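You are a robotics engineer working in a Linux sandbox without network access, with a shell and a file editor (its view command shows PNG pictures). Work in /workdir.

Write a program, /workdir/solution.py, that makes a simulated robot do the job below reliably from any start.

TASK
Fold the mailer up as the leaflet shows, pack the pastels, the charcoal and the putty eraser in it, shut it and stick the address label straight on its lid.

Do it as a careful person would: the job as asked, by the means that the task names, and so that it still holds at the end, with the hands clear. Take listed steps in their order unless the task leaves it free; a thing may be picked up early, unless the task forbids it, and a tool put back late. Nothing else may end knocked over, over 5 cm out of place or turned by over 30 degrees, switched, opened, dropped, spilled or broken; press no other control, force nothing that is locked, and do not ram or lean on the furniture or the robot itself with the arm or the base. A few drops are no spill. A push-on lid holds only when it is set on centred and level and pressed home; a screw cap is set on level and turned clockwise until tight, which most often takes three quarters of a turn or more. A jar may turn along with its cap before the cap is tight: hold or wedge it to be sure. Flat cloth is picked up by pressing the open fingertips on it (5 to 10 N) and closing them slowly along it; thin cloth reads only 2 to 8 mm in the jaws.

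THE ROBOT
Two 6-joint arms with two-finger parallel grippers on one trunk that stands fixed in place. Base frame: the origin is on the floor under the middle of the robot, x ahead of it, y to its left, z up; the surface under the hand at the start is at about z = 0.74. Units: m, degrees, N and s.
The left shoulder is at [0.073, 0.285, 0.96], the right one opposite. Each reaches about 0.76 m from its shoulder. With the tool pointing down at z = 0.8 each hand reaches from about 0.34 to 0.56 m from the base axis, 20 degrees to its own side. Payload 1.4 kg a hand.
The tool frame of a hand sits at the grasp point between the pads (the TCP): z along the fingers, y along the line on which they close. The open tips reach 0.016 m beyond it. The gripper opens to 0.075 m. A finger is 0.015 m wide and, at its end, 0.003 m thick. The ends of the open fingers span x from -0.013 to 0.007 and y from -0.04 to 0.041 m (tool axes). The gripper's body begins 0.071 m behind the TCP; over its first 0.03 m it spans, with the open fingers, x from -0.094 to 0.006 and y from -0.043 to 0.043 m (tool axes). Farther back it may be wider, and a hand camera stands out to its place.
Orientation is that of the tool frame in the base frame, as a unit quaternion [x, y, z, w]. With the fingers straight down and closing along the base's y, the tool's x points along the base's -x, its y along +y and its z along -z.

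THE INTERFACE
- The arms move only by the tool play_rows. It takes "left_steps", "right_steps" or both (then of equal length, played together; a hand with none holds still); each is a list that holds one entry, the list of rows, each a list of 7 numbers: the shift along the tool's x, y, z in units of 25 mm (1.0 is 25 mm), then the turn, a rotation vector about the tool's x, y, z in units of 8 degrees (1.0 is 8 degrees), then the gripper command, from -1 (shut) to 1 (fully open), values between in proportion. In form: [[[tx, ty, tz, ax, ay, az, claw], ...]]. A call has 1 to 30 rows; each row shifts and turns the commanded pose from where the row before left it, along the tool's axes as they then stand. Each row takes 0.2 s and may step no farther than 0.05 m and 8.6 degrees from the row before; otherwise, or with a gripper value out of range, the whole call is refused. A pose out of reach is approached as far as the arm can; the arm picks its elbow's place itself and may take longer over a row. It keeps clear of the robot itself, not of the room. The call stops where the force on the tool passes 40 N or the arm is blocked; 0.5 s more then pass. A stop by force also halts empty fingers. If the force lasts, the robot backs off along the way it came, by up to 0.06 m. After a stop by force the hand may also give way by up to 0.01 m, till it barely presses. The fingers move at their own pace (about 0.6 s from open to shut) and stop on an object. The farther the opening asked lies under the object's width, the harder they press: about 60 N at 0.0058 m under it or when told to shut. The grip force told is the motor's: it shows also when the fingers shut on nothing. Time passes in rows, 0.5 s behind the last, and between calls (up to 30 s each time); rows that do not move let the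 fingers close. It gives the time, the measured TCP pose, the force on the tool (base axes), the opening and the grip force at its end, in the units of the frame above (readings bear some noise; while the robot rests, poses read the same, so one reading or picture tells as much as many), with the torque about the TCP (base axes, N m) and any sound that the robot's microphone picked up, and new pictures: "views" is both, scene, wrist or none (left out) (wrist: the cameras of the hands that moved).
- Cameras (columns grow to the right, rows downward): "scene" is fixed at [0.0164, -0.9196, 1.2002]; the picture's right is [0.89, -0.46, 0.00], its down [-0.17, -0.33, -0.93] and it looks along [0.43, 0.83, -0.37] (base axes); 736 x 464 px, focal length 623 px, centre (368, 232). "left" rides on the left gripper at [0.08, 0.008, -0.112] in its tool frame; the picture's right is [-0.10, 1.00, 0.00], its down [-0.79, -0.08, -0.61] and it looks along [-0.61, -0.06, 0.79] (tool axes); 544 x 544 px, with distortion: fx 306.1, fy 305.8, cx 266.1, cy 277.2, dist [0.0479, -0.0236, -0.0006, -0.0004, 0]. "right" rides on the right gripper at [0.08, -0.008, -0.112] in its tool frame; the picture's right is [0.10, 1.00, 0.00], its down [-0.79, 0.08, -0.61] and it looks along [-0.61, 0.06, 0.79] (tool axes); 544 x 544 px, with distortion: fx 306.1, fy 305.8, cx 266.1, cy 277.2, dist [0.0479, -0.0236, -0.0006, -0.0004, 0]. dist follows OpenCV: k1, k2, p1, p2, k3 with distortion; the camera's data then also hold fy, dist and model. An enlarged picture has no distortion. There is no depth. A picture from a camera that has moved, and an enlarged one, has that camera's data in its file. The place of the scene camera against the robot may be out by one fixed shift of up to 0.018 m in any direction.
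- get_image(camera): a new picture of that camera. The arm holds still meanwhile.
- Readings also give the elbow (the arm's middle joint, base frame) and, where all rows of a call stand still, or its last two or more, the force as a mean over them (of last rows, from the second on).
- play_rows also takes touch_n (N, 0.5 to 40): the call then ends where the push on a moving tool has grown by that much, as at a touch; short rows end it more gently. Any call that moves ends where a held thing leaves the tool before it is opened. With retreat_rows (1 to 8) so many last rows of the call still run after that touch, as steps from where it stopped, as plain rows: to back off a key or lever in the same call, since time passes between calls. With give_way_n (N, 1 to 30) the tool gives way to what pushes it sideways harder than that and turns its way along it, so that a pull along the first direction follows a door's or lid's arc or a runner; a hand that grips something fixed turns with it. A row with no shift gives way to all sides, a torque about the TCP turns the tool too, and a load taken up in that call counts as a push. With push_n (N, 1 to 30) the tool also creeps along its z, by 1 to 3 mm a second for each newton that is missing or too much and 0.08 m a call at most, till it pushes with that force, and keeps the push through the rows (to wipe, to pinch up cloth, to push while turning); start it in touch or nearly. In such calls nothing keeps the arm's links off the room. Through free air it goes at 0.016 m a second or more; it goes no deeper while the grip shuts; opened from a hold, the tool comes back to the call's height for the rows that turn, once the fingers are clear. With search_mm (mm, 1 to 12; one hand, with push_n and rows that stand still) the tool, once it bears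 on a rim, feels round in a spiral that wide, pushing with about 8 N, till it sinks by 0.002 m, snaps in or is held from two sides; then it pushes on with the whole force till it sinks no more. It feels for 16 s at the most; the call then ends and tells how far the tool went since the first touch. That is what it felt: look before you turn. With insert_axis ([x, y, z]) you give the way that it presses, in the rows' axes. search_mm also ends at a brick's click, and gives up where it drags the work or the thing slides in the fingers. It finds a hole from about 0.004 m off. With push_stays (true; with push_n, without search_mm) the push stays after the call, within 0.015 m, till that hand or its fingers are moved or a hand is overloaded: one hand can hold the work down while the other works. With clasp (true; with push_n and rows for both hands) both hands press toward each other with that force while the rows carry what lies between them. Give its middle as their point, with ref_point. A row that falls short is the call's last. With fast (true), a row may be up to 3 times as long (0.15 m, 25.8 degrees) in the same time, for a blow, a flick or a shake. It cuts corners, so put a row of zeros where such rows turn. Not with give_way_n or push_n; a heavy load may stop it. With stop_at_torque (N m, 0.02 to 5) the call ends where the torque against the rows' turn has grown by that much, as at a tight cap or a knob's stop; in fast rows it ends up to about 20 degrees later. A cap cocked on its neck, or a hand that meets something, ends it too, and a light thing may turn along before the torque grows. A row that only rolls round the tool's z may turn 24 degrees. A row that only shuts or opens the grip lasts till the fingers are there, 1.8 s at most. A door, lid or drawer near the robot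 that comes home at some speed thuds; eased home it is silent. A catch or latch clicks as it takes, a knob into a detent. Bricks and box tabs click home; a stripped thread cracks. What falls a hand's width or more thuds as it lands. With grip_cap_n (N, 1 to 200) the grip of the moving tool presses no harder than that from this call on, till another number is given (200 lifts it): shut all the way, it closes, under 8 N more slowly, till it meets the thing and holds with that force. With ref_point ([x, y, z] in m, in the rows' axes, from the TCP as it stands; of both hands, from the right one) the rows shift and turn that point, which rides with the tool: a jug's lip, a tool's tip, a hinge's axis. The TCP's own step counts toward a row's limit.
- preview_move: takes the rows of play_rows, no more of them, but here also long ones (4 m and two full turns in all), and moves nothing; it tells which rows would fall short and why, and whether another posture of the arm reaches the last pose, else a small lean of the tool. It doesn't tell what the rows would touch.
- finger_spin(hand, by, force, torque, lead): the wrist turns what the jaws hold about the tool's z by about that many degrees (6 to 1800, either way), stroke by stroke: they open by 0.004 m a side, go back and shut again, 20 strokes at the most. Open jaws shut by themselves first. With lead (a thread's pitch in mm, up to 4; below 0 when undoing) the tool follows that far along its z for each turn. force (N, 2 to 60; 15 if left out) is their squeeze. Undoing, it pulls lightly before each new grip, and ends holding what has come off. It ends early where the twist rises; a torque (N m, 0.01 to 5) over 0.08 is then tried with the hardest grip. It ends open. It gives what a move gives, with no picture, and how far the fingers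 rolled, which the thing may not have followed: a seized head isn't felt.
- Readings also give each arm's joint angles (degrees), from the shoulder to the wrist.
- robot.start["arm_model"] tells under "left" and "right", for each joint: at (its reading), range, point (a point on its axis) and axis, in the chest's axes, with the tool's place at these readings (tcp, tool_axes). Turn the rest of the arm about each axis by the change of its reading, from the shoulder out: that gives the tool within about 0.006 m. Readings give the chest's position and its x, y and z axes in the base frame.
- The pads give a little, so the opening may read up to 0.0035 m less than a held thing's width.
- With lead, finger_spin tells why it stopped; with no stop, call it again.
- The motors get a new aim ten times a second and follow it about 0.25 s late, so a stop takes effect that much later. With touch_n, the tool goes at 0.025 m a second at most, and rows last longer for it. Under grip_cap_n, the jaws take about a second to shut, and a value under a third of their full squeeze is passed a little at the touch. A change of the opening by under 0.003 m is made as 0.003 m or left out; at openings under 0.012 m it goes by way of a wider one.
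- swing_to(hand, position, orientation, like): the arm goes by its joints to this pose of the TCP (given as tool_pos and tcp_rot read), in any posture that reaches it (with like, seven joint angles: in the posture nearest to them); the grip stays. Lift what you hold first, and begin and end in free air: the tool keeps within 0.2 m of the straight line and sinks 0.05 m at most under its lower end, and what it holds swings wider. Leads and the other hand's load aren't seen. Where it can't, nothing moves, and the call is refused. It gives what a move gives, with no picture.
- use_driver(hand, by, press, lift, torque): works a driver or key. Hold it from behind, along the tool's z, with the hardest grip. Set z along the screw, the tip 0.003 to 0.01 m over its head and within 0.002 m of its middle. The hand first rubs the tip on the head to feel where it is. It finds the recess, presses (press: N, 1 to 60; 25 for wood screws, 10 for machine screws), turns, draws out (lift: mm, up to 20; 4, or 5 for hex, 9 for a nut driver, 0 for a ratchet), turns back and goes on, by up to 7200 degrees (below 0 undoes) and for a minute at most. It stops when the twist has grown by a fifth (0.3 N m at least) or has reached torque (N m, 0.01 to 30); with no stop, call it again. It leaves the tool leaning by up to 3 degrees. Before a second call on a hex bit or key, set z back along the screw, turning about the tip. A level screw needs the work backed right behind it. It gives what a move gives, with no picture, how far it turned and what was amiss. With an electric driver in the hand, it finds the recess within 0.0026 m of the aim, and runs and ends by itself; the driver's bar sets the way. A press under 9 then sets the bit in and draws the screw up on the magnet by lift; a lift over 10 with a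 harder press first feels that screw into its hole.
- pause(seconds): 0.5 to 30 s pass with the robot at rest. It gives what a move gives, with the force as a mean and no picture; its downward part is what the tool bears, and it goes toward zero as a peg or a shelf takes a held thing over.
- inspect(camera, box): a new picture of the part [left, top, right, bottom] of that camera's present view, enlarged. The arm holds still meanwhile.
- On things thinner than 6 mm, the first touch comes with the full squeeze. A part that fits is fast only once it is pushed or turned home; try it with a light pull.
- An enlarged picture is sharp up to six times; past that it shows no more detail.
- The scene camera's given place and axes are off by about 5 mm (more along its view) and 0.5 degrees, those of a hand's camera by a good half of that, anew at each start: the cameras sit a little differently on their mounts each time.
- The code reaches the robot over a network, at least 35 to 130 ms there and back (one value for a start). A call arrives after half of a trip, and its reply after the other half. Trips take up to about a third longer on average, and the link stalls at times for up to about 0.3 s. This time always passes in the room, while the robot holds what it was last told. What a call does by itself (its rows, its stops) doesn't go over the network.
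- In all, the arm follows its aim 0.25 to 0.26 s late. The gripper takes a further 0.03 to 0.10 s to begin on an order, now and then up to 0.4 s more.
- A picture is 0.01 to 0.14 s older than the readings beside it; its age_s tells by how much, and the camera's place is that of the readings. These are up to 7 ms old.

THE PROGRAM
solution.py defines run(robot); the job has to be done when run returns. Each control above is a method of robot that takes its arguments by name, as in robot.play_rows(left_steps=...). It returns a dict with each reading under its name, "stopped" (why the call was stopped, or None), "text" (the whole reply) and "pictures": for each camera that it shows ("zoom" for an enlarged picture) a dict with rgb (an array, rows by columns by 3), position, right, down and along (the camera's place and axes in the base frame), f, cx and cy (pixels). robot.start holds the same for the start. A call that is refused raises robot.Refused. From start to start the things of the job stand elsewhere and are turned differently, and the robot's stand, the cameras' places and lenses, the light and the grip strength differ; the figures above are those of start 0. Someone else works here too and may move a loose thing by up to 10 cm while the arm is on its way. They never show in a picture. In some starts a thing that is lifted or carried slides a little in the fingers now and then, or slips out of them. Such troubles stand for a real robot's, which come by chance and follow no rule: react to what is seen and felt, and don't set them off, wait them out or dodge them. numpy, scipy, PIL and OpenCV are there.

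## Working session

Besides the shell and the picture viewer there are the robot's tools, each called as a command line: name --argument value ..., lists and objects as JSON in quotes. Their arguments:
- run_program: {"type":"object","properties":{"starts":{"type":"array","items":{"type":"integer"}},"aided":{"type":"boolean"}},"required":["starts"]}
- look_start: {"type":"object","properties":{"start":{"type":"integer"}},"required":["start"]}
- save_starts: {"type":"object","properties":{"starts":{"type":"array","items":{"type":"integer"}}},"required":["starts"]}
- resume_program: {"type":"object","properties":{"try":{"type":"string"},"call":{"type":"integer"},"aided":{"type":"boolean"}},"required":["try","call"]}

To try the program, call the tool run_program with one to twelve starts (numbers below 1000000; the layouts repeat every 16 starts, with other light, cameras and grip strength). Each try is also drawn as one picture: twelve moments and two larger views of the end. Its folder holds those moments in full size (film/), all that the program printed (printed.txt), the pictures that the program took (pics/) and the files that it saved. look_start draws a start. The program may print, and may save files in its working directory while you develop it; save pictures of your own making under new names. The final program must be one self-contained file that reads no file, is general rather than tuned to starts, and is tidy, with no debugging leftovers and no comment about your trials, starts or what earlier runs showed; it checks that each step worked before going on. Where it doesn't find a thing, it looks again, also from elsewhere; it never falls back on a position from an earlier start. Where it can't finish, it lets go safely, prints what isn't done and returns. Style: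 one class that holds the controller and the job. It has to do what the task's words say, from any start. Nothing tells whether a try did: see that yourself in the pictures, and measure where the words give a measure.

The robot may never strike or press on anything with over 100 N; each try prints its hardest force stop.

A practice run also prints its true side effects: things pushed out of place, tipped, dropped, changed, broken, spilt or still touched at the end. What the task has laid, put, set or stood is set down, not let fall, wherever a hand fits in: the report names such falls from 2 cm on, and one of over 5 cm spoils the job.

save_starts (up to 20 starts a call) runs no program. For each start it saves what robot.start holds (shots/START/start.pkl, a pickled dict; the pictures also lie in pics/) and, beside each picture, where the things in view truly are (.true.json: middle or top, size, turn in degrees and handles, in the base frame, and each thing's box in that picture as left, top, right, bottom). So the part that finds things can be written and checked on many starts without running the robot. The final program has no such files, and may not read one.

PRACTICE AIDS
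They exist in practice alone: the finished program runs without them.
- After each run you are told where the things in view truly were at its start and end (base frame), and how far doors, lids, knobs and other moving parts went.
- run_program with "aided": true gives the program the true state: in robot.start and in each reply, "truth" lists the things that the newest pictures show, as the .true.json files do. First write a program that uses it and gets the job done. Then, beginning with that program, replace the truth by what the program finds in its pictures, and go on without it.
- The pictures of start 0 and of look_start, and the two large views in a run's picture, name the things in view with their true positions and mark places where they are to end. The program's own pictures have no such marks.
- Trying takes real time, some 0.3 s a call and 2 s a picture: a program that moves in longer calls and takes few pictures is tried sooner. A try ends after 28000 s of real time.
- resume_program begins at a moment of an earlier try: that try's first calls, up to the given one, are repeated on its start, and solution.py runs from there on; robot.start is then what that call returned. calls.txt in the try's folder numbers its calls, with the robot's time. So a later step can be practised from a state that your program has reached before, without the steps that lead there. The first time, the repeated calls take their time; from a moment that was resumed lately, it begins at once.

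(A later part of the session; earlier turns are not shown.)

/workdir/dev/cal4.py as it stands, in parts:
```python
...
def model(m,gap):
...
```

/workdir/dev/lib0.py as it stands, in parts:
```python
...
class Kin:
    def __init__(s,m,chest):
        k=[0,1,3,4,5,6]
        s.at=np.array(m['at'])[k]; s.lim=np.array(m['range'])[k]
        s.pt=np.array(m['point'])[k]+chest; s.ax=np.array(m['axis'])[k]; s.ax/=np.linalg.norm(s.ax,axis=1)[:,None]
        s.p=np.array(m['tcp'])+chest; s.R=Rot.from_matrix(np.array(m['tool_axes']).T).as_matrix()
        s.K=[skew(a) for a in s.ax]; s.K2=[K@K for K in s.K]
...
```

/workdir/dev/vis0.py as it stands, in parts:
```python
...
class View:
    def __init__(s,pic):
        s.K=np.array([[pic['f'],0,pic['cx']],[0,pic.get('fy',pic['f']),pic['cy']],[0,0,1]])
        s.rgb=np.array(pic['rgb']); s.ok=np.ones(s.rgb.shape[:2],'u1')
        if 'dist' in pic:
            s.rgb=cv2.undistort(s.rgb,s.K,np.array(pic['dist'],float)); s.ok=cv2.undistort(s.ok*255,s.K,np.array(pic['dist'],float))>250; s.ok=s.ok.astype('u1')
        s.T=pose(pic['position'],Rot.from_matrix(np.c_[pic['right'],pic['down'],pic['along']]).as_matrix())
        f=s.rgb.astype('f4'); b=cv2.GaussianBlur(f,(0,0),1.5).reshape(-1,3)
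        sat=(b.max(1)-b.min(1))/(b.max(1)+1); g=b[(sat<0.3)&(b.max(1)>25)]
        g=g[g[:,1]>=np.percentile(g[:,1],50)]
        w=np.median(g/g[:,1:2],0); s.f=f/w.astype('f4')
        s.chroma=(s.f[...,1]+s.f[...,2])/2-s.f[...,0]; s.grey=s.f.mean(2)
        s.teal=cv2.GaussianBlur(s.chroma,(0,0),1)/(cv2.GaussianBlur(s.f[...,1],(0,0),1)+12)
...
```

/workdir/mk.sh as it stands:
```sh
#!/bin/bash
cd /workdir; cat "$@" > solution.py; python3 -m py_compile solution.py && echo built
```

```bash
cd /workdir
cat > dev/geo.py <<'E'
from types import SimpleNamespace

import cv2
import numpy as np
from scipy.spatial.transform import Rotation

HANDS = ("left", "right")
TABLE = 0.74
CARD = 0.0015
TIP = 0.016
MM = 0.001


# ---------------------------------------------------------------- geometry

def turn(axis, degrees):
    return cv2.Rodrigues(np.array(axis, float) * np.radians(degrees))[0]


def rz(degrees):
    return turn((0, 0, 1), degrees)


def pose(p=(0, 0, 0), R=np.eye(3)):
    T = np.eye(4)
    T[:3, :3], T[:3, 3] = R, p
    return T


def inv(T):
    return pose(-T[:3, :3].T @ T[:3, 3], T[:3, :3].T)


def apply(T, points):
    return np.asarray(points, float) @ T[:3, :3].T + T[:3, 3]


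def twist(v):
    return pose(v[:3], cv2.Rodrigues(np.array(v[3:6], float))[0])


def untwist(T):
    return np.r_[T[:3, 3], Rotation.from_matrix(T[:3, :3]).as_rotvec()]


def unit(v):
    v = np.asarray(v, float)
    return v / (np.linalg.norm(v, axis=-1, keepdims=True) + 1e-12)


def flat_pose(x, y, yaw, z=TABLE):
    return pose((x, y, z), rz(yaw))


def yaw_of(T):
    return np.degrees(np.arctan2(T[1, 0], T[0, 0]))


def aim(along, camera):
    """Tool orientation with the fingers `along` and the camera's side toward `camera`."""
    z = unit(along)
    x = unit(np.asarray(camera, float) - z * (z @ camera))
    return np.column_stack([x, np.cross(z, x), z])


def hand_at(point, R, local=(0, 0, TIP)):
    """Tool pose that puts the tool's point `local` on `point`."""
    return pose(np.asarray(point, float) - R @ np.asarray(local, float), R)


def blend(A, B, u):
    w = Rotation.from_matrix(A[:3, :3].T @ B[:3, :3]).as_rotvec()
    return pose(A[:3, 3] + u * (B[:3, 3] - A[:3, 3]), A[:3, :3] @ cv2.Rodrigues(w * u)[0])


def shifted(T, by):
    return pose(T[:3, 3] + by, T[:3, :3])


def inside(polygon, points):
    a, b = polygon, np.roll(polygon, -1, 0)
    x, y = points[:, :1], points[:, 1:2]
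    crossing = (b[:, 0] - a[:, 0]) * (y - a[:, 1]) / (b[:, 1] - a[:, 1] + 1e-12) + a[:, 0]
    return (((a[:, 1] > y) != (b[:, 1] > y)) & (x < crossing)).sum(1) % 2 == 1


def outline(polygon, step):
    """Points along an anticlockwise polygon, with their outward normals."""
    points, normals = [], []
    for a, b in zip(polygon, np.roll(polygon, -1, 0)):
        length, along = np.linalg.norm(b - a), unit(b - a)
        n = int(round((length - 2 * MM) / step))
        for i in range(n):
            points.append(a + along * (MM + (length - 2 * MM) * (i + 0.5) / n))
            normals.append((along[1], -along[0]))
    return np.array(points), np.array(normals)


# ---------------------------------------------------------------- the mailer
# Its frame lies on the table under the middle of its floor: y toward the lid,
# x to the right as seen from the front wall. A crease angle is 0 when flat.

def build_panels():
    def mirrored(half):
        return half + [(-x, y) for x, y in half[::-1]]

    ear = [(95, 61.5), (145.5, 61.5), (149.1, 65), (149.1, 111.6), (123.5, 125.6), (95, 127.3)]
    wing = [(87.1, 131.5), (97, 133.5), (107, 137.3), (117, 143.8), (127, 152.6), (137.8, 165.2),
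            (148.2, 180.2), (148.2, 215.7), (87.1, 237)]
    inner = [(176, -56), (244, -53.2), (244, -42), (245, -41), (245, -21), (244, -20)]
    parts = {
        "base": (None, (0, 0), (1, 0), mirrored([(98.3, -59), (98.3, 59)])),
        "front": ("base", (0, -59), (-1, 0),
                  mirrored([(0, -118), (8, -121.3), (11.2, -129.3), (95, -129.3), (95, -59)])[:-1]),
        "back": ("base", (0, 59), (1, 0), mirrored([(95, 59), (95, 129), (87.3, 129), (87.3, 130.1)])),
        "lid": ("back", (0, 130.1), (1, 0), mirrored([(87.3, 130.1), (87.3, 244.3)])),
        "tuck": ("lid", (0, 244.3), (1, 0),
                 mirrored([(82.2, 244.3), (82.1, 287), (79.6, 297.2), (73.2, 304.4), (66, 307.7), (58, 308.4)])),
    }
    for side, tag in ((1, "R"), (-1, "L")):
        for name, parent, x, shape in (
                ("fear", "front", 95, [(x, -y) for x, y in ear]),
                ("bear", "back", 95, ear),
                ("outer", "base", 98.3, [(98.3, -60.2), (169.3, -60.2), (169.3, 60.2), (98.3, 60.2)]),
                ("top", "outer" + tag, 169.3, [(169.3, -56.2), (176, -56), (176, 56), (169.3, 56.2)]),
                ("inner", "top" + tag, 176, inner + [(x, -y) for x, y in inner[::-1]]),
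                ("wing", "lid", 87.1, wing)):
            parts[name + tag] = (parent, (side * x, 0), (0, -side), [(side * u, v) for u, v in shape])
    panels = {}
    for name, (parent, pivot, axis, shape) in parts.items():
        shape = np.array(shape, float) * MM
        if cv2.contourArea(shape.astype("f4"), oriented=True) < 0:
            shape = shape[::-1]
        panels[name] = SimpleNamespace(parent=parent, shape=shape, axis=np.array([*axis, 0.0]),
                                       pivot=np.array([pivot[0] * MM, pivot[1] * MM, CARD / 2]))
    return panels


PANELS = build_panels()
SLOTS = [np.array([(sx * x, sy * y) for x, y in ((89, 18.7), (93.6, 18.7), (93.6, 42.9), (89, 42.9))][::-sx * sy]) * MM
         for sx in (1, -1) for sy in (1, -1)]


def panel_poses(angles):
    poses = {"base": np.eye(4)}
    for name, panel in PANELS.items():
        if panel.parent:
            R = turn(panel.axis, angles.get(name, 0.0))
            poses[name] = poses[panel.parent] @ pose(panel.pivot - R @ panel.pivot, R)
    return poses


def blank_edges():
    """Points on the rim of the flat blank and of its slots, with tangents and outward directions."""
    points, normals = [], []
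    for panel in PANELS.values():
        p, n = outline(panel.shape, 5 * MM)
        free = ~np.any([inside(other.shape, p + n * d * MM) for other in PANELS.values() for d in (0.5, 5)], 0)
        points.append(p[free])
        normals.append(n[free])
    for slot in SLOTS:
        p, n = outline(slot, 2.5 * MM)
        points.append(p)
        normals.append(n)
    p, n = np.vstack(points), np.vstack(normals)
    zero = np.zeros(len(p))
    return np.c_[p, zero + CARD], np.c_[-n[:, 1], n[:, 0], zero], np.c_[n, zero]


BLANK = blank_edges()


# ---------------------------------------------------------------- the hand

MOUNTS = {hand: pose((0.0795, 0.0072 * s, -0.1125), Rotation.from_matrix(np.transpose(
    [(-0.098 * s, 0.995, 0), (-0.787, -0.0775 * s, -0.612), (-0.609, -0.06 * s, 0.791)])).as_matrix())
    for hand, s in (("left", 1), ("right", -1))}
FINGER_HULLS = [np.array(hull) * MM for hull in (
    [(7, 0, 16), (7, 2, 16), (-7.5, 0, 16), (7, 6, -13), (-35, 0, -25), (7, 0, -30)],
    [(7, 6, -13), (7, 0, -13), (-35, 0, -25), (7, 26, -62), (7, 27, -82), (7, 0, -82), (-92, 0, -62), (-92, 25, -72)])]
PALM_HULL = np.array([(x, y, z) for x in (7, -70) for y in (-47, 47) for z in (-74, -125)]) * MM


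def hand_hulls(gap):
    return [(hull + (0, gap / 2, 0)) * (1, s, 1) for hull in FINGER_HULLS for s in (1, -1)] + [PALM_HULL]


def finger_edges(gap):
    """Points on the fingers' outline as the hand's camera sees it, with tangents and outward directions."""
    runs = [((7, 2.15, 8), (7, 4.95, -8), (0, 1, 0), 6), ((7, 8.15, -20), (7, 20.6, -50), (0, 1, 0), 6),
            ((4.3, 0.9, 15.5), (4.3, 1.1, 15.5), (0, 0, 1), 3)]
    if gap > 0.05:
        runs.append(((-12.9, 0, 8), (-35.2, 0, -25), (-1, 0, 0), 6))
    rows = [np.array([(a + u * np.subtract(b, a)) * MM + (0, gap / 2, 0), unit(np.subtract(b, a)), out]) * (1, s, 1)
            for s in (1, -1) for a, b, out, n in runs for u in np.linspace(0, 1, n)]
    return tuple(np.transpose(rows, (1, 0, 2)))


# ---------------------------------------------------------------- pictures

def make_view(picture):
    """A picture without distortion and colour cast, with the channels that the finders use."""
    K = np.array([[picture["f"], 0, picture["cx"]], [0, picture.get("fy", picture["f"]), picture["cy"]], [0, 0, 1.0]])
    rgb = np.array(picture["rgb"])
    valid = np.full(rgb.shape[:2], 255, "u1")
    if "dist" in picture:
        rgb, valid = (cv2.undistort(im, K, np.array(picture["dist"], float)) for im in (rgb, valid))
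    valid = cv2.erode((valid > 250).astype("u1"), np.ones((5, 5), "u1"), borderValue=0)
    soft = cv2.GaussianBlur(rgb.astype("f4"), (0, 0), 1.5).reshape(-1, 3)
    pale = soft[(np.ptp(soft, axis=1) < 0.3 * soft.max(1)) & (soft.max(1) > 25)]
    pale = pale[pale[:, 1] >= np.median(pale[:, 1])] if len(pale) > 100 else np.ones((1, 3))
    colour = (rgb / np.median(pale / pale[:, 1:2], 0)).astype("f4")
    chroma = colour[..., 1:].mean(2) - colour[..., 0]
    teal = cv2.GaussianBlur(chroma, (0, 0), 1) / (cv2.GaussianBlur(colour[..., 1], (0, 0), 1) + 12)
    axes = Rotation.from_matrix(np.column_stack([picture[k] for k in ("right", "down", "along")]))
    return SimpleNamespace(K=K, colour=colour, chroma=chroma, teal=teal, grey=colour.mean(2), valid=valid,
                           T=pose(picture["position"], axes.as_matrix()))


def project(view, points):
    return points[:, :2] / np.maximum(points[:, 2:], 1e-3) * view.K[[0, 1], [0, 1]] + view.K[:2, 2]


def sample(image, pixels):
    pixels = np.asarray(pixels, "f4")
    if not len(pixels):
        return np.zeros(pixels.shape[:-1] + image.shape[2:], "f4")
    u, v = (pixels[..., i].reshape(len(pixels), -1) for i in (0, 1))
    return cv2.remap(image.astype("f4"), u, v, cv2.INTER_LINEAR).reshape(pixels.shape[:-1] + image.shape[2:])


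def hide(view, hulls, margin):
    """Marks what these convex bodies (camera frame) cover as not to be used."""
    mask = np.zeros_like(view.valid)
    for hull in hulls:
        hull = hull[hull[:, 2] > 0.015]
        if len(hull) > 2:
            cv2.fillConvexPoly(mask, cv2.convexHull(project(view, hull).astype("i4")), 1)
    view.valid = view.valid & (1 - cv2.dilate(mask, np.ones((2 * margin + 1,) * 2, "u1")))


def edge_pixels(view, T, edges):
    """Pixels of 3-D edge points (T: their frame in the camera's) and the outward normals there."""
    points, tangents, outward = edges
    pixels = project(view, apply(T, points))
    along = project(view, apply(T, points + MM * tangents)) - pixels
    normals = unit(np.c_[along[:, 1], -along[:, 0]])
    side = ((project(view, apply(T, points + MM * outward)) - pixels) * normals).sum(1)
    return pixels, normals * np.where(side < 0, -1, 1)[:, None]


def find_steps(image, pixels, normals, reach, sign):
    """Offset along each normal to the best rise (sign 1), fall (-1) or either (0), and its strength."""
    k = np.arange(-reach - 2, reach + 2.01, 0.5)
    line = pixels[:, None] + k[None, :, None] * normals[:, None]
    across = np.c_[-normals[:, 1], normals[:, 0]][:, None]
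    profile = sum(sample(image, line + o * across) for o in (-1.2, 0, 1.2)) / 3
    kernel = np.array([[-1, -2, -2.5, -1.7, 0, 1.7, 2.5, 2, 1]], "f4") / 7.2
    slope, k = cv2.filter2D(profile, -1, kernel)[:, 3:-3], k[3:-3]
    slope = slope * sign if sign else np.abs(slope)
    mid = slope[:, 1:-1]
    score = np.where((mid >= slope[:, :-2]) & (mid >= slope[:, 2:]), mid * np.exp(-0.5 * (k[1:-1] / reach) ** 2), 0)
    i, rows = score.argmax(1) + 1, np.arange(len(pixels))
    a, b, c = slope[rows, i - 1], slope[rows, i], slope[rows, i + 1]
    return k[i] + np.clip(0.25 * (a - c) / (a - 2 * b + c - 1e-9), -0.25, 0.25), np.where(score.max(1) > 0, b, 0)


def solve(residual, x, prior, spread, scale, rounds=3):
    """Robust least squares with a Gaussian prior; returns the values, their information and the residuals."""
    for _ in range(rounds):
        r = residual(x)
        J = np.column_stack([(residual(x + d) - r) / 1e-3 for d in np.diag(spread * 1e-3)])
        w = 1 / (1 + (r / scale) ** 2) ** 2 / (0.6 * scale) ** 2
        H = J.T @ (J * w[:, None]) + np.eye(len(x))
        x = x - spread * np.linalg.solve(H, J.T @ (w * r) + (x - prior) / spread)
    return x, H / np.outer(spread, spread), residual(x)


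def table_map(view, z, xs, ys):
    """Pixels of a grid of places at height z."""
    gx, gy = np.meshgrid(xs, ys)
    points = apply(inv(view.T), np.stack([gx, gy, np.full_like(gx, z)], -1).reshape(-1, 3))
    pixels = project(view, points)
    pixels[points[:, 2] < 0.02] = -9
    return pixels.reshape(*gx.shape, 2)


def find_blank(view):
    """Rough place of the flat blank, and the share of it that the picture confirms."""
    cell = 4 * MM
    xs, ys = np.arange(-0.2, 1.0, cell), np.arange(-0.65, 0.7, cell)
    pixels = table_map(view, TABLE + CARD, xs, ys)
    votes = (np.where(sample(view.teal, pixels) > 0.25, 1, -1) * (sample(view.valid, pixels) > 0.9)).astype("f4")
    found = []
    for yaw in range(-165, -14, 3):
        stencil = np.zeros((170, 170), "u1")
        for panel in PANELS.values():
            corners = panel.shape @ rz(yaw)[:2, :2].T / cell + 85
            cv2.fillPoly(stencil, [np.round(corners * 16).astype("i4")], 1, shift=4)
        _, best, _, (i, j) = cv2.minMaxLoc(cv2.matchTemplate(votes, stencil.astype("f4"), cv2.TM_CCORR))
        found.append((best / stencil.sum(), xs[i + 85], ys[j + 85], yaw))
    share, x, y, yaw = max(found)
    return flat_pose(x, y, yaw), share


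def fit_blank(view, mailer):
    """The flat blank's pose in the camera's frame, its information, and the share of its rim that fits."""
    T0, x = inv(view.T) @ mailer, np.zeros(6)
    spread = np.array([0.02] * 3 + [0.06] * 3)
    for reach in (25, 18, 12, 8, 5, 3, 2, 2):
        T = twist(x) @ T0
        pixels, normals = edge_pixels(view, T, BLANK)
        shown = (apply(T, BLANK[0])[:, 2] > 0.03) & (sample(view.valid, pixels) > 0.99)
        offset, strength = find_steps(view.chroma, pixels, normals, reach, -1)
        goal = pixels + (offset[:, None] + 0.3) * normals
        use = shown & (strength > 5) & (sample(view.valid, goal) > 0.99) & (sample(view.teal, goal - 3 * normals) > 0.2)
        if use.sum() < 60:
            return T, None, 0.0
        x, H, r = solve(lambda x: ((project(view, apply(twist(x) @ T0, BLANK[0][use])) - goal[use]) * normals[use]).sum(1),
                        x, np.zeros(6), spread, reach * (0.4 if reach > 4 else 0.3))
    return twist(x) @ T0, H, (np.abs(r) < 1).sum() / shown.sum()


def fit_mount(hand, views):
    """Where the camera sits on the hand, from the outline of the fingers in its pictures."""
    x, spread = np.zeros(6), np.array([1.6 * MM, 1.6 * MM, 3 * MM, 0.004, 0.004, 0.004])
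    for reach in (10, 6, 3, 2):
        marks = []
        for view in views:
            edges = finger_edges(view.gap)
            pixels, normals = edge_pixels(view, inv(MOUNTS[hand] @ twist(x)), edges)
            offset, strength = find_steps(view.grey, pixels, normals, reach, 1)
            use = strength > 6
            marks.append((edges[0][use], (pixels + offset[:, None] * normals)[use], normals[use]))
        points, goal, normals = (np.vstack(part) for part in zip(*marks))
        x = solve(lambda x: ((project(views[0], apply(inv(MOUNTS[hand] @ twist(x)), points)) - goal) * normals).sum(1),
                  x, np.zeros(6), spread, reach * 0.4)[0]
    return MOUNTS[hand] @ twist(x)


# ---------------------------------------------------------------- the arms

JOINTS = [0, 1, 3, 4, 5, 6]
# An arm's errors: joint offsets, sag per N m of weight (joints 2 to 4), shift and tilt of its foot, shift of its hand.
ERROR_MEAN = np.r_[np.zeros(6), 0, 0.3, 0.38, np.zeros(9)]
ERROR_SPREAD = np.r_[0.8, 0.8, 1.5, 2.5, 2.5, 2.5, 0.04, 0.08, 0.2, [4 * MM] * 3, [0.005] * 3, [0.7 * MM] * 3]
PLAY = np.array([0.11, 0.05, 0, 0, 0.05, 0.05])
LAG = np.array([0.04, 0.2, 0.15, 0.35, 0.45, 0.55])


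def make_chain(model, chest):
    axes = unit(np.array(model["axis"])[JOINTS])
    cross = [np.cross(np.eye(3), a) for a in axes]
    return SimpleNamespace(at=np.array(model["at"])[JOINTS], limits=np.array(model["range"])[JOINTS], axes=axes,
                           points=np.array(model["point"])[JOINTS] + chest, cross=[(K, K @ K) for K in cross],
                           tool=pose(model["tcp"] + chest, Rotation.from_matrix(np.transpose(model["tool_axes"])).as_matrix()))


def forward(chain, q):
    """The tool's pose, and a point on each joint's axis with that axis."""
    R, t, points, axes = np.eye(3), np.zeros(3), [], []
    for angle, point, axis, (K, KK) in zip(np.radians(q - chain.at), chain.points, chain.axes, chain.cross):
        points.append(R @ point + t)
        axes.append(R @ axis)
        R = R + R @ (np.sin(angle) * K + (1 - np.cos(angle)) * KK)
        t = points[-1] - R @ point
    return pose(t, R) @ chain.tool, np.array(points), np.array(axes)


def true_forward(chain, errors, q):
    T, P, A = forward(chain, q)
    masses = np.array([0.9, 0.46, 0.4, 0.7, 1.3])
    places = np.array([(P[2] + P[3]) / 2, (P[3] + P[4]) / 2, P[5], apply(T, (-0.04, 0, -0.1)), (P[1] + P[2]) / 2])
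    bent = q + errors[:6]
    for j, part in ((1, slice(0, 5)), (2, slice(0, 4)), (3, slice(1, 4))):
        arm = masses[part] @ (places[part] - P[j])
        bent[j] -= errors[5 + j] * 9.81 * (A[j, 0] * arm[1] - A[j, 1] * arm[0])
    foot = pose(chain.points[0])
    return foot @ twist(errors[9:15]) @ inv(foot) @ forward(chain, bent)[0] @ pose(errors[15:18])


def inverse(chain, errors, goal, q):
    """Joint readings that bring the hand to `goal`, and how many degrees they stay within the joints' ends."""
    q = np.array(q, float)
    for _ in range(25):
        T = true_forward(chain, errors, q)
        miss = np.r_[goal[:3, 3] - T[:3, 3], 0.2 * cv2.Rodrigues(goal[:3, :3] @ T[:3, :3].T)[0].ravel()]
        if np.linalg.norm(miss) < 5e-5:
            return q, min((q - chain.limits[:, 0]).min(), (chain.limits[:, 1] - q).min())
        T, P, A = forward(chain, q)
        J = np.vstack([np.cross(A, T[:3, 3] - P).T, 0.2 * A.T])
        step = np.degrees(np.linalg.solve(J.T @ J + 1e-5 * np.eye(6), J.T @ miss))
        q += step * min(1, 25 / np.abs(step).max())
        q[2] = max(q[2], 1)
    return q, -99
E
cat > dev/ctl.py <<'E'


class Unfinished(Exception):
    pass


class Job:
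    def __init__(self, robot):
        self.robot = robot
        self.reply = robot.start
        chest = np.array(robot.start["chest position"])
        self.chain = {h: make_chain(robot.start["arm_model"][h], chest) for h in HANDS}
        self.errors = {h: ERROR_MEAN.copy() for h in HANDS}
        self.mount = dict(MOUNTS)
        self.command = {h: self.read_pose(h) for h in HANDS}
        self.aimed = {h: self.joints(h) for h in HANDS}
        self.heading = {h: np.zeros(6) for h in HANDS}
        self.claw = {h: 1.0 for h in HANDS}
        self.goal = {h: self.hand(h) for h in HANDS}
        self.mailer = None
        self.angles = {}

    # ------------------------------------------------------------ readings

    def joints(self, h):
        return np.array(self.reply[h + "_joint angles"])[JOINTS]

    def read_pose(self, h):
        return pose(self.reply[h + "_tool_pos"], Rotation.from_quat(self.reply[h + "_tcp_rot"]).as_matrix())

    def gap(self, h):
        return self.reply[h + "_finger_gap"]

    def force(self, h):
        return np.array(self.reply[h + "_wrist_force"])

    def hand(self, h):
        """Where the hand truly is."""
        q, chain = self.joints(h), self.chain[h]
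        return self.read_pose(h) @ inv(forward(chain, q)[0]) @ true_forward(chain, self.errors[h], q - PLAY * self.heading[h])

    def take(self, reply):
        before = {h: self.joints(h) for h in HANDS}
        self.reply = reply
        for h in HANDS:
            self.heading[h] = np.clip(self.heading[h] + (self.joints(h) - before[h]) / 0.15 * (
                np.abs(self.joints(h) - before[h]) > 0.15), -1, 1)

    # ------------------------------------------------------------ motion

    def rows_to(self, h, goals, claws):
        rows = []
        for goal, claw in zip(goals, claws):
            if goal is not self.goal[h]:
                q, margin = inverse(self.chain[h], self.errors[h], goal, self.aimed[h])
                if margin < 0.5:
                    raise Unfinished(f"the {h} hand can't reach {np.round(goal[:3, 3], 3)}: {np.round(q)}")
                T = forward(self.chain[h], q)[0]
                step = untwist(inv(self.command[h]) @ T)
                self.command[h], self.aimed[h], self.goal[h] = T, q, goal
            else:
                step = np.zeros(6)
            rows.append([*(step[:3] / 0.025).tolist(), *(np.degrees(step[3:]) / 8).tolist(), float(claw)])
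            self.claw[h] = claw
        return rows

    def move(self, left=None, right=None, speed=0.15, rest=0, claw=None, **options):
        """Takes each hand through its list of poses; lists of equal length are played in step."""
        paths = {h: [p] if isinstance(p, np.ndarray) else list(p) for h, p in zip(HANDS, (left, right)) if p is not None}
        legs = max(map(len, paths.values()))
        paths = {h: [self.goal[h]] + p + p[-1:] * (legs - len(p)) for h, p in paths.items()}
        goals = {h: [] for h in paths}
        for i in range(legs):
            steps = [untwist(inv(p[i]) @ p[i + 1]) for p in paths.values()]
            n = max(max(np.linalg.norm(s[:3]) / (0.2 * speed), np.degrees(np.linalg.norm(s[3:])) / 7.5) for s in steps)
            n = max(1, int(np.ceil(n - 1e-6)))
            for h, p in paths.items():
                goals[h] += [p[i] if p[i] is p[i + 1] else blend(p[i], p[i + 1], k / n) for k in range(1, n)] + [p[i + 1]]
        rows = {}
        for h, g in goals.items():
            g += g[-1:] * rest
            rows[h] = self.rows_to(h, g, [(claw or {}).get(h, self.claw[h])] * len(g))
        return self.play(rows, **options)

    def play(self, rows, **options):
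        count = len(next(iter(rows.values())))
        for i in range(0, count, 30):
            self.take(self.robot.play_rows(**{h + "_steps": [r[i:i + 30]] for h, r in rows.items()}, **options))
            if self.reply["stopped"] or "out of reach" in self.reply["text"]:
                for h in rows:
                    self.resync(h)
                return False
        return True

    def resync(self, h):
        self.command[h], self.aimed[h], self.goal[h] = self.read_pose(h), self.joints(h), self.hand(h)

    def swing(self, h, goal):
        q, margin = inverse(self.chain[h], self.errors[h], goal, self.aimed[h])
        if margin < 0.5:
            raise Unfinished(f"the {h} hand can't reach {np.round(goal[:3, 3], 3)}: {np.round(q)}")
        T = forward(self.chain[h], q)[0]
        self.take(self.robot.swing_to(hand=h, position=T[:3, 3].tolist(), like=np.insert(q, 2, 0).tolist(),
                                      orientation=Rotation.from_matrix(T[:3, :3]).as_quat().tolist()))
        self.command[h], self.aimed[h], self.goal[h] = T, q, goal

    def jaws(self, h, opening, **options):
        self.move(**{h: self.goal[h]}, claw={h: float(np.clip(opening / 0.0375 - 1, -1, 1))}, **options)

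    def settle(self, h, goal, within=1.0 * MM, tries=3, local=(0, 0, TIP)):
        """Shifts the command until the fingertips rest at `goal`."""
        for _ in range(tries):
            miss = apply(goal, local) - apply(self.hand(h), local)
            if np.linalg.norm(miss) < within:
                break
            self.move(**{h: shifted(self.goal[h], miss)}, rest=1)

    def margin(self, h, poses):
        q, least = self.aimed[h], 99
        for T in poses:
            q, m = inverse(self.chain[h], self.errors[h], T, q)
            least = min(least, m)
        return least

    # ------------------------------------------------------------ seeing

    def look(self, h):
        view = make_view(self.robot.get_image(camera=h)["pictures"][h])
        view.hand, view.gap, view.q = h, self.gap(h), self.joints(h) - PLAY * self.heading[h]
        view.slip = view.T @ inv(MOUNTS[h]) @ inv(forward(self.chain[h], self.joints(h))[0])
        view.T = view.slip @ true_forward(self.chain[h], self.errors[h], view.q) @ self.mount[h]
        hide(view, [apply(inv(self.mount[h]), hull) for hull in hand_hulls(view.gap)], 6)
        other = HANDS[h == "left"]
        hide(view, [apply(inv(view.T) @ self.hand(other), hull) for hull in hand_hulls(self.gap(other))], 8)
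        return view

    def calibrate(self, views):
        """Fits the arms' errors and the blank's place to the pictures of the flat blank."""
        n = len(ERROR_MEAN)
        for h in HANDS:
            own = [v for v in views if v.hand == h]
            if own:
                self.mount[h] = fit_mount(h, own)
        noise = np.diag(np.array([0.4 * MM] * 3 + [0.002] * 3) ** 2)
        roots = [np.linalg.inv(np.linalg.cholesky(9 * np.linalg.inv(v.information) + noise)) for v in views]

        def residual(x):
            parts = []
            for v, root in zip(views, roots):
                errors = x[:n] if v.hand == "left" else x[n:2 * n]
                camera = v.slip @ true_forward(self.chain[v.hand], errors, v.q) @ self.mount[v.hand]
                parts.append(root @ untwist(inv(camera) @ flat_pose(*x[-3:]) @ inv(v.blank)))
            return np.concatenate(parts)

        seen = views[-1].T @ views[-1].blank
        place = [seen[0, 3], seen[1, 3], yaw_of(seen)]
        x = np.r_[self.errors["left"], self.errors["right"], place]
        prior, spread = np.r_[ERROR_MEAN, ERROR_MEAN, place], np.r_[ERROR_SPREAD, ERROR_SPREAD, 0.1, 0.1, 20]
        for scale in (60, 10, 2.5):
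            x, _, r = solve(residual, x, prior, spread * (scale / 2.5) ** 0, scale, rounds=2) if scale < 3 else \
                solve(lambda x: residual(x) * scale / 2.5, x, prior, spread, scale * scale / 2.5 * 0 + scale, rounds=2)
        self.errors, self.mailer = {"left": x[:n], "right": x[n:2 * n]}, flat_pose(*x[-3:])
        for h in HANDS:
            self.goal[h] = true_forward(self.chain[h], self.errors[h], self.aimed[h])
        return np.abs(r).reshape(-1, 6).max(1)
E
python3 - <<'E'
s=open('/workdir/dev/ctl.py').read()
a=s.index("        for scale in (60, 10, 2.5):"); b=s.index("        self.errors, self.mailer =")
s=s[:a]+'''        for scale in (200, 20, 4):
            x, _, r = solve(residual, x, prior, spread, scale, sigma=1, rounds=2)
'''+s[b:]
open('/workdir/dev/ctl.py','w').write(s)
s=open('/workdir/dev/geo.py').read()
s=s.replace("def solve(residual, x, prior, spread, scale, rounds=3):","def solve(residual, x, prior, spread, scale, sigma=None, rounds=3):").replace("/ (0.6 * scale) ** 2","/ (sigma or 0.6 * scale) ** 2")
open('/workdir/dev/geo.py','w').write(s)
E
cat > dev/dbg.py <<'E'

import pickle, os, time, traceback, glob
np.set_printoptions(precision=3, suppress=True, linewidth=200)
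LOG=open('log.txt','w')
def log(*a): print(*a,file=LOG,flush=True)
SHORT={'front wall':'front','back wall':'back','lid':'lid','tuck flap':'tuck'}
for _s,_t in(('left','L'),('right','R')):
    for _a,_b in(('front ear','fear'),('back ear','bear'),('outer wall','outer'),('wall top','top'),('inner wall','inner'),('lid wing','wing')): SHORT[f'{_s} {_a}']=_b+_t
class Counted:
    def __init__(s,robot,n=0): s.r=robot; s.n=n; s.start=robot.start; s.Refused=robot.Refused; s.truth=robot.start.get('truth',[])
    def __getattr__(s,k):
        def f(**kw):
            s.n+=1
            r=getattr(s.r,k)(**kw)
            if 'truth' in r: s.truth=r['truth']
            if k!='preview_move':
                ex=[l for l in r['text'].split('\n') if not l.startswith(('left_','right_','chest','t:','left joints','right joints','taken')) and 'times; it has' not in l and l.strip()]
                if ex or r['stopped']: log('   #',s.n,k,r['stopped'] or '',' | '.join(ex)[:260])
            return r
        return f
class Dbg(Job):
    def ck(s,tag):
        d={k:v for k,v in s.__dict__.items() if k!='robot'}; d['reply']={k:v for k,v in s.reply.items() if k!='pictures'}
        pickle.dump((s.robot.n,d),open(f'ck_{tag}.pkl','wb')); log('CK',tag,'call',s.robot.n,'t',s.reply['t']); print('CK',tag,s.robot.n)
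    def ang(s):
        return {SHORT[t['name'][7:]]:t['now'] for t in s.robot.truth if 'moves' in t and t['name'][7:] in SHORT}
    def tm(s):
        for t in s.robot.truth:
            if t['name']=='mailer': return t
    def tr(s):
        m=s.tm(); return (f"M({m['centre'][0]},{m['centre'][1]},{m['centre'][2]},{m['yaw']},t{m['tilt']}) " if m else '')+' '.join(f'{k}={v:.0f}' for k,v in sorted(s.ang().items()) if abs(v)>0.4)
    def show(s,h,tag='',local=(0,0,TIP)):
        T=s.hand(h); M=inv(s.mailer); p=apply(M@T,local)*1000; g=apply(M@s.goal[h],local)*1000
        log(s.robot.n,tag,h[0],'tip',np.round(p,1),'cmd-tip',np.round(g-p,1),'rot',np.round(np.degrees(untwist(M@s.goal[h]@inv(T)@s.mailer)[3:]),1),'F',np.round(M[:3,:3]@s.force(h),1),'gap %.1f'%(s.gap(h)*1000),s.tr())
    def snap(s,at=(0,0,0.04),w=0.16):
        sc=s.scene; v=apply(s.mailer,at)-sc['position']; z=v@sc['along']; c=np.array([v@sc['right'],v@sc['down']])/z*sc['f']+[sc['cx'],sc['cy']]; k=w*sc['f']/z
        s.robot.inspect(camera='scene',box=[int(max(0,c[0]-k*1.58)),int(max(0,c[1]-k)),int(min(736,c[0]+k*1.58)),int(min(464,c[1]+k))]); log(s.robot.n,'snap',s.tr())
def begin(robot,ck=None):
    if ck is None:
        j=Dbg(Counted(robot)); j.scene={k:v for k,v in robot.start['pictures']['scene'].items() if k!='rgb'}; return j
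    n,d=pickle.load(open(glob.glob(f'/workdir/runs/{ck[0]}*/ck_{ck[1]}.pkl')[0],'rb')); j=Dbg.__new__(Dbg); j.__dict__.update(d); j.robot=Counted(robot,n); return j
def run(robot):
    try: exp(robot)
    except Exception: log(traceback.format_exc()); print(traceback.format_exc()[-400:])
E
cat > dev/e.py <<'E'
def calib(j):
    views=[]
    def see(h):
        v=j.look(h); M,share=find_blank(v); v.blank,v.information,fit=fit_blank(v,M); log(h,'share %.2f fit %.2f'%(share,fit))
        if fit>0.7: views.append(v)
    D=aim((0,0,-1),(-1,0,0))
    j.swing('right',pose((0.3,-0.33,0.97),D))
    j.swing('left',pose((0.29,0.07,0.97),D)); j.move(left=j.goal['left'],rest=1); see('left'); j.calibrate(views)
    for h,s in(('left',1),('right',-1)):
        c=j.mailer[:3,3]
        for az,lean,side,d,g in((0,0,0,0.28,1),(-80,0,-25,0.24,1),(-45,25,0,0.2,1),(20,-10,20,0.24,-1)):
            R=rz(az*s)@turn((0,1,0),-lean)@turn((1,0,0),side*s)@D
            T=hand_at(c+(0.02,0.02*s,0),R,np.array([0.08,0,-0.112])+d*np.array([-0.45,0,0.89]))
            m=j.margin(h,[blend(j.goal[h],T,u) for u in np.linspace(0,1,6)])
            if m<3: log('skip',m); continue
            j.move(**{h:T},claw={h:g},rest=2,speed=0.2); see(h)
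        j.move(**{h:pose((0.3,0.3*s,0.95),D)},speed=0.2)
    r=j.calibrate(views); log('res',r); log(j.mailer[:3,3],yaw_of(j.mailer)); log(j.errors)
def exp(robot):
    j=begin(robot); calib(j); j.ck('cal')
    M=j.mailer
    # touch tests on the base
    R=M[:3,:3]@aim((0,0,-1),(-1,0,0)); T=lambda x,y,z:hand_at(apply(M,(x*MM,y*MM,z*MM)),R)
    j.move(left=[T(-50,0,60),T(-50,0,10)],rest=2); j.show('left','above')
    for z in(6,3,0,-3,-6,-10,-15,-20):
        j.move(left=T(-50,0,z),rest=2); j.show('left','z%d'%z)
    for x in(-45,-40,-30,-20,-10):
        j.move(left=T(x,0,-20),rest=2); j.show('left','x%d'%x)
    j.move(left=[T(-30,0,-5),T(-30,0,20)],rest=2); j.show('left','up')
    j.move(left=T(-30,0,-20),touch_n=3); j.show('left','touch')
    j.move(left=T(-30,0,20),rest=3); j.show('left','up')
E
./mk.sh dev/geo.py dev/ctl.py dev/dbg.py dev/e.py
```

```text
built
```

run_program --starts '[13]' --aided true

```text
start 13: the program ran to its end; ended at 43 s after 31 calls; force stops 0; side effects: none; picture: runs/007_start13/film.png
truly, at the start (base frame, m): mailer middle [0.376, 0.023, 0.741], turned -99.0 degrees; pastels middle [0.502, -0.299, 0.757], turned -73.0 degrees; mailer inside top [0.38, 0.023, 0.743], turned -99.0 degrees; charcoal middle [0.429, -0.317, 0.756], turned -79.0 degrees; putty eraser middle [0.369, -0.342, 0.756], turned -68.0 degrees; label middle [0.398, 0.38, 0.815], turned -90.0 degrees; mailer front wall middle [0.283, 0.038, 0.741], turned to 0.0 degrees (shut 90.0, open 0.0); mailer right inner wall middle [0.343, -0.185, 0.741], turned to 0.0 degrees (shut 90.0, open 0.0); mailer right wall top middle [0.349, -0.147, 0.741], turned to 0.0 degrees (shut 90.0, open 0.0); mailer left front ear middle [0.303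, 0.158, 0.741], turned to -0.0 degrees (shut 90.0, open 0.0); mailer right outer wall middle [0.355, -0.109, 0.741], turned to -0.0 degrees (shut 90.0, open 0.0); mailer right front ear middle [0.265, -0.082, 0.741], turned to -0.0 degrees (shut 90.0, open 0.0); picking board middle [0.439, -0.315, 0.744], turned -76.0 degrees; mailer left outer wall middle [0.397, 0.156, 0.741], turned to -0.0 degrees (shut 90.0, open 0.0); mailer right back ear middle [0.449, -0.111, 0.741], turned to 0.0 degrees (shut 90.0, open 0.0); mailer left wall top middle [0.403, 0.194, 0.741], turned to 0.0 degrees (shut 90.0, open 0.0)
truly, at the end (base frame, m): mailer middle [0.376, 0.022, 0.741], turned -99.0 degrees; pastels middle [0.502, -0.299, 0.757], turned -73.0 degrees; mailer inside top [0.38, 0.022, 0.743], turned -99.0 degrees; charcoal middle [0.429, -0.317, 0.756], turned -79.0 degrees; putty eraser middle [0.369, -0.342, 0.756], turned -68.0 degrees; label middle [0.398, 0.38, 0.815], turned -90.0 degrees; mailer front wall middle [0.283, 0.037, 0.742], turned to 0.0 degrees (shut 90.0, open 0.0); mailer back wall middle [0.469, 0.008, 0.741], turned to -0.0 degrees (shut 90.0, open 0.0); mailer left outer wall middle [0.397, 0.155, 0.742], turned to 0.0 degrees (shut 90.0, open 0.0); mailer left back ear middle [0.487, 0.128, 0.742], turned to 0.0 degrees (shut 90.0, open 0.0); mailer left front ear middle [0.303, 0.157, 0.742], turned to 0.0 degrees (shut 90.0, open 0.0); mailer left wall top middle [0.403, 0.193, 0.742], turned to -0.0 degrees (shut 90.0, open 0.0); mailer right outer wall middle [0.355, -0.11, 0.741], turned to -0.0 degrees (shut 90.0, open 0.0); mailer right back ear middle [0.449, -0.112, 0.742], turned to 0.0 degrees (shut 90.0, open 0.0); mailer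 right front ear middle [0.265, -0.083, 0.742], turned to 0.0 degrees (shut 90.0, open 0.0); mailer left inner wall middle [0.409, 0.231, 0.742], turned to -0.0 degrees (shut 90.0, open 0.0)
truly, parts that move: mailer front wall turns from 90 (shut) to 0 (open) degrees: 0 at the start, 0 to 0 on the way, 0 at the end; mailer right inner wall turns from 90 (shut) to 0 (open) degrees: 0 at the start, 0 to 0 on the way, 0 at the end; mailer right wall top turns from 90 (shut) to 0 (open) degrees: 0 at the start, 0 to 0 on the way, 0 at the end; mailer left front ear turns from 90 (shut) to 0 (open) degrees: -0 at the start, -0 to -0 on the way, 0 at the end; mailer right outer wall turns from 90 (shut) to 0 (open) degrees: -0 at the start, -0 to -0 on the way, -0 at the end; mailer right front ear turns from 90 (shut) to 0 (open) degrees: -0 at the start, -0 to -0 on the way, 0 at the end; mailer left outer wall turns from 90 (shut) to 0 (open) degrees: -0 at the start, -0 to -0 on the way, 0 at the end; mailer right back ear turns from 90 (shut) to 0 (open) degrees: 0 at the start, 0 to 0 on the way, 0 at the end
CK cal 14
```

```bash
cd /workdir; cat > last.sh <<'E'
#!/bin/bash
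ls -d /workdir/runs/* | tail -1
E
chmod +x last.sh; cat $(./last.sh)/log.txt; tail -2 $(./last.sh)/calls.txt; python3 -c "import numpy as np;print(np.load('dev/poses.npy')[13])"
```

```text
left share 0.66 fit 1.00
left share 0.75 fit 0.95
skip -99
left share 0.57 fit 0.99
skip -99
right share 0.67 fit 1.00
skip -99
right share 0.48 fit 1.00
skip -99
res [0.678 0.736 0.565 0.712 0.967]
[0.379 0.023 0.74 ] -99.60117346394257
{'left': array([ 1.072, -0.198, -0.616, -2.972,  1.963, -3.806, -0.007,  0.261,  0.357, -0.002, -0.001, -0.   , -0.001, -0.   , -0.002,  0.   , -0.   , -0.   ]), 'right': array([ 0.143,  0.205, -1.46 ,  0.216,  1.749,  2.845, -0.   ,  0.279,  0.375,  0.002,  0.001, -0.002, -0.001,  0.   ,  0.   ,  0.001, -0.   ,  0.   ])}
CK cal call 14 t 18.7
15 above l tip [-46.9  -2.2  13.2] cmd-tip [-3.1  2.2 -3.2] rot [ 0.   0.5 -0.8] F [ 0.1 -0.6  1.8] gap 75.0 M(0.376,0.023,0.741,-99.0,t0) 
16 z6 l tip [-47.4  -1.9   8.4] cmd-tip [-2.6  1.9 -2.4] rot [ 0.   0.4 -0.6] F [-0.2  0.1  2.1] gap 75.0 M(0.376,0.023,0.741,-99.0,t0) 
17 z3 l tip [-48.   -2.3   4.9] cmd-tip [-2.   2.3 -1.9] rot [ 0.2  0.3 -0.6] F [-2.2 -4.4  1.4] gap 75.0 M(0.376,0.023,0.741,-99.0,t0) 
18 z0 l tip [-47.9  -1.6   1.6] cmd-tip [-2.1  1.6 -1.6] rot [ 0.3  0.2 -0.6] F [-2.4 -5.   2.1] gap 75.0 M(0.376,0.023,0.741,-99.0,t0) 
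19 z-3 l tip [-48.2  -1.5   0.8] cmd-tip [-1.8  1.5 -3.8] rot [ 0.2 -0.1 -0.4] F [-1.9 -5.2  6.5] gap 74.9 M(0.376,0.023,0.741,-99.0,t0) 
20 z-6 l tip [-48.8  -1.8   0.4] cmd-tip [-1.2  1.8 -6.4] rot [ 0.2 -0.2 -0.4] F [ 1.7 -1.5 11.3] gap 74.9 M(0.376,0.023,0.741,-99.0,t0) 
21 z-10 l tip [-49.1  -1.7  -0.2] cmd-tip [-0.9  1.7 -9.8] rot [ 0.1 -0.3 -0.4] F [ 3.8 -2.7 15.9] gap 74.7 M(0.376,0.023,0.741,-99.0,t0) 
22 z-15 l tip [-49.6  -1.7  -1.7] cmd-tip [ -0.4   1.7 -13.3] rot [ 0.  -0.8 -0.3] F [ 4.3 -5.8 24.8] gap 74.5 M(0.376,0.023,0.741,-99.0,t0) 
23 z-20 l tip [-50.5  -3.7  -5. ] cmd-tip [  0.5   3.7 -15. ] rot [ 0.4 -1.2 -0.3] F [ 3.1 -6.1 29.2] gap 74.5 M(0.376,0.023,0.741,-99.0,t0) 
24 x-45 l tip [-51.   -4.3  -5.1] cmd-tip [  6.    4.3 -14.9] rot [ 0.6 -2.2 -0.2] F [ 1.9 -3.5 29.2] gap 74.5 M(0.376,0.023,0.741,-99.0,t0) 
25 x-40 l tip [-50.1  -3.5  -3.9] cmd-tip [ 10.1   3.5 -16.1] rot [ 0.4 -3.3 -0.2] F [ 1.  -2.5 29.2] gap 74.5 M(0.376,0.023,0.741,-99.0,t0) 
26 x-30 l tip [-48.1  -2.6  -2.2] cmd-tip [ 18.1   2.6 -17.8] rot [ 0.2 -5.5 -0.2] F [-1.9 -4.1 29.2] gap 74.5 M(0.376,0.023,0.741,-99.0,t0) 
27 x-20 l tip [-45.8  -3.5  -1.4] cmd-tip [ 25.8   3.5 -18.6] rot [ 0.2 -7.1  0. ] F [-3.3 -3.2 26. ] gap 74.5 M(0.376,0.023,0.741,-99.0,t0) 
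28 x-10 l tip [-44.6  -3.6  -0.7] cmd-tip [ 34.6   3.6 -19.3] rot [ 0.3 -9.  -0.1] F [-8.2 -4.  20.9] gap 74.7 M(0.376,0.023,0.741,-99.0,t0) 
29 up l tip [-29.1   0.4  14.2] cmd-tip [-0.9 -0.4  5.8] rot [ 0.1 -0.5 -0.5] F [-0.2  0.5 -3.3] gap 75.0 M(0.376,0.022,0.741,-99.0,t0) 
   # 30 play_rows stopped in row 2 (left hand): the force on the tool changed by as much as was asked; the commanded pose now lies on the row's line, as far along as the tool got stopped in row 2 (left hand): the force on the tool changed by as much as was asked; the commanded pose now lies on the row's line, as far along as the tool got
30 touch l tip [-30.2   0.7   1.7] cmd-tip [0. 0. 0.] rot [ 0. -0. -0.] F [ 0.  -1.3  0.6] gap 75.0 M(0.376,0.022,0.741,-99.0,t0) 
31 up l tip [-28.4   0.6  17.4] cmd-tip [-1.6 -0.6  2.6] rot [-0.4  0.3  0.1] F [ 2.1  5.1 -2.2] gap 75.0 M(0.376,0.022,0.741,-99.0,t0) 
30 41.3 s play_rows
31 42.7 s play_rows
[ 3.75806233e-01  2.32443108e-02 -9.89970551e+01]
```

```bash
cd /workdir
sed -n '/^def calib/,/^def exp/p' dev/e.py | head -n -1 >> dev/dbg.py
cat >> dev/dbg.py <<'E'
def ori(az,tx=0,ty=0):
    "mailer-frame orientation: camera side toward azimuth az, then top leaned by tx toward +x, ty toward +y"
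    z=-unit([np.tan(np.radians(tx)),np.tan(np.radians(ty)),1]); ax=np.cross((0,0,-1),z); n=np.linalg.norm(ax)
    R=aim((0,0,-1),(np.cos(np.radians(az)),np.sin(np.radians(az)),0))
    return (turn(ax/n,np.degrees(np.arcsin(n))) if n>1e-9 else np.eye(3))@R
def at(j,p,R,local=(0,0,TIP)): return j.mailer@hand_at(np.array(p,float)*MM,R,local)
E
cat > dev/e.py <<'E'
def exp(robot):
    j=begin(robot,('007','cal'))
    RL=ori(150,-25,15)
    j.move(left=[at(j,(-60,10,80),RL),at(j,(-60,10,10),RL)],claw={'left':-1},rest=1); j.move(left=at(j,(-60,10,-7),RL)); j.show('left','hold')
    RR=ori(0,10,-20); f=(0,0.0375,TIP)
    s=np.sign(-RR[1,1]); f=(0,0.0375*s,TIP)
    j.move(right=[at(j,(50,-137,80),RR,f),at(j,(50,-137,8),RR,f)],claw={'right':1},rest=2); j.show('right','above',f)
    j.move(right=at(j,(50,-137,-1.5),RR,f),rest=1); j.show('right','down',f)
    j.snap((20,-100,20)*np.array(MM),0.12); j.ck('edge')
    for y,z in((-130,-1.5),(-124,-1.5),(-116,-1),(-116,4),(-116,9),(-114,15),(-110,25)):
        j.move(right=at(j,(50,y,z),RR,f),speed=0.03); j.show('right','',f)
    j.snap((20,-100,20)*np.array(MM),0.12)
E
./mk.sh dev/geo.py dev/ctl.py dev/dbg.py dev/e.py
```

```text
built
```

resume_program --try "007_start13" --call 14 --aided true

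```text
start 13: the program ran to its end; ended at 36 s after 13 calls; force stops 0; side effects: kit mailer is still touched; picture: runs/008_start13/film.png
truly, at the start (base frame, m): mailer middle [0.376, 0.023, 0.741], turned -99.0 degrees; pastels middle [0.502, -0.299, 0.757], turned -73.0 degrees; mailer inside top [0.38, 0.023, 0.743], turned -99.0 degrees; charcoal middle [0.429, -0.317, 0.756], turned -79.0 degrees; putty eraser middle [0.369, -0.342, 0.756], turned -68.0 degrees; label middle [0.398, 0.38, 0.815], turned -90.0 degrees; mailer front wall middle [0.283, 0.038, 0.741], turned to 0.0 degrees (shut 90.0, open 0.0); mailer right inner wall middle [0.343, -0.185, 0.741], turned to 0.0 degrees (shut 90.0, open 0.0); mailer right wall top middle [0.349, -0.147, 0.741], turned to 0.0 degrees (shut 90.0, open 0.0); mailer left front ear middle [0.303, 0.158, 0.741], turned to -0.0 degrees (shut 90.0, open 0.0); mailer right outer wall middle [0.355, -0.109, 0.741], turned to -0.0 degrees (shut 90.0, open 0.0); mailer right front ear middle [0.265, -0.082, 0.741], turned to -0.0 degrees (shut 90.0, open 0.0); picking board middle [0.439, -0.315, 0.744], turned -76.0 degrees; mailer left outer wall middle [0.397, 0.156, 0.741], turned to -0.0 degrees (shut 90.0, open 0.0); mailer right back ear middle [0.449, -0.111, 0.741], turned to 0.0 degrees (shut 90.0, open 0.0); mailer left wall top middle [0.403, 0.194, 0.741], turned to 0.0 degrees (shut 90.0, open 0.0)
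truly, at the end (base frame, m): mailer middle [0.377, 0.022, 0.741], turned -98.0 degrees; pastels middle [0.502, -0.299, 0.757], turned -73.0 degrees; mailer inside top [0.381, 0.022, 0.743], turned -98.0 degrees; charcoal middle [0.429, -0.317, 0.756], turned -79.0 degrees; putty eraser middle [0.369, -0.342, 0.756], turned -68.0 degrees; label middle [0.398, 0.38, 0.815], turned -90.0 degrees; mailer left outer wall middle [0.396, 0.155, 0.742], turned to 0.0 degrees (shut 90.0, open 0.0); mailer front wall middle [0.284, 0.036, 0.742], turned to 0.7 degrees (shut 90.0, open 0.0); mailer right front ear middle [0.267, -0.084, 0.742], turned to -0.0 degrees (shut 90.0, open 0.0); mailer left back ear middle [0.487, 0.129, 0.742], turned to 0.0 degrees (shut 90.0, open 0.0); mailer left wall top middle [0.402, 0.194, 0.742], turned to -0.0 degrees (shut 90.0, open 0.0); mailer back wall middle [0.471, 0.009, 0.742], turned to 0.0 degrees (shut 90.0, open 0.0); mailer left front ear middle [0.302, 0.156, 0.742], turned to -0.0 degrees (shut 90.0, open 0.0); mailer right outer wall middle [0.358, -0.11, 0.742], turned to 0.0 degrees (shut 90.0, open 0.0); mailer left inner wall middle [0.407, 0.231, 0.742], turned to -0.0 degrees (shut 90.0, open 0.0); mailer right wall top middle [0.352, -0.149, 0.742], turned to 0.0 degrees (shut 90.0, open 0.0)
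truly, parts that move: mailer front wall turns from 90 (shut) to 0 (open) degrees: 0 at the start, 0 to 4.1 on the way, 0.7 at the end; mailer right inner wall turns from 90 (shut) to 0 (open) degrees: 0 at the start, 0 to 0 on the way, 0 at the end; mailer right wall top turns from 90 (shut) to 0 (open) degrees: 0 at the start, 0 to 0 on the way, 0 at the end; mailer left front ear turns from 90 (shut) to 0 (open) degrees: -0 at the start, -0 to -0 on the way, -0 at the end; mailer right outer wall turns from 90 (shut) to 0 (open) degrees: -0 at the start, -0 to -0 on the way, 0 at the end; mailer right front ear turns from 90 (shut) to 0 (open) degrees: -0 at the start, -0 to -0 on the way, -0 at the end; mailer left outer wall turns from 90 (shut) to 0 (open) degrees: -0 at the start, -0 to -0 on the way, 0 at the end; mailer right back ear turns from 90 (shut) to 0 (open) degrees: 0 at the start, 0 to 0 on the way, 0 at the end
CK edge 19
```

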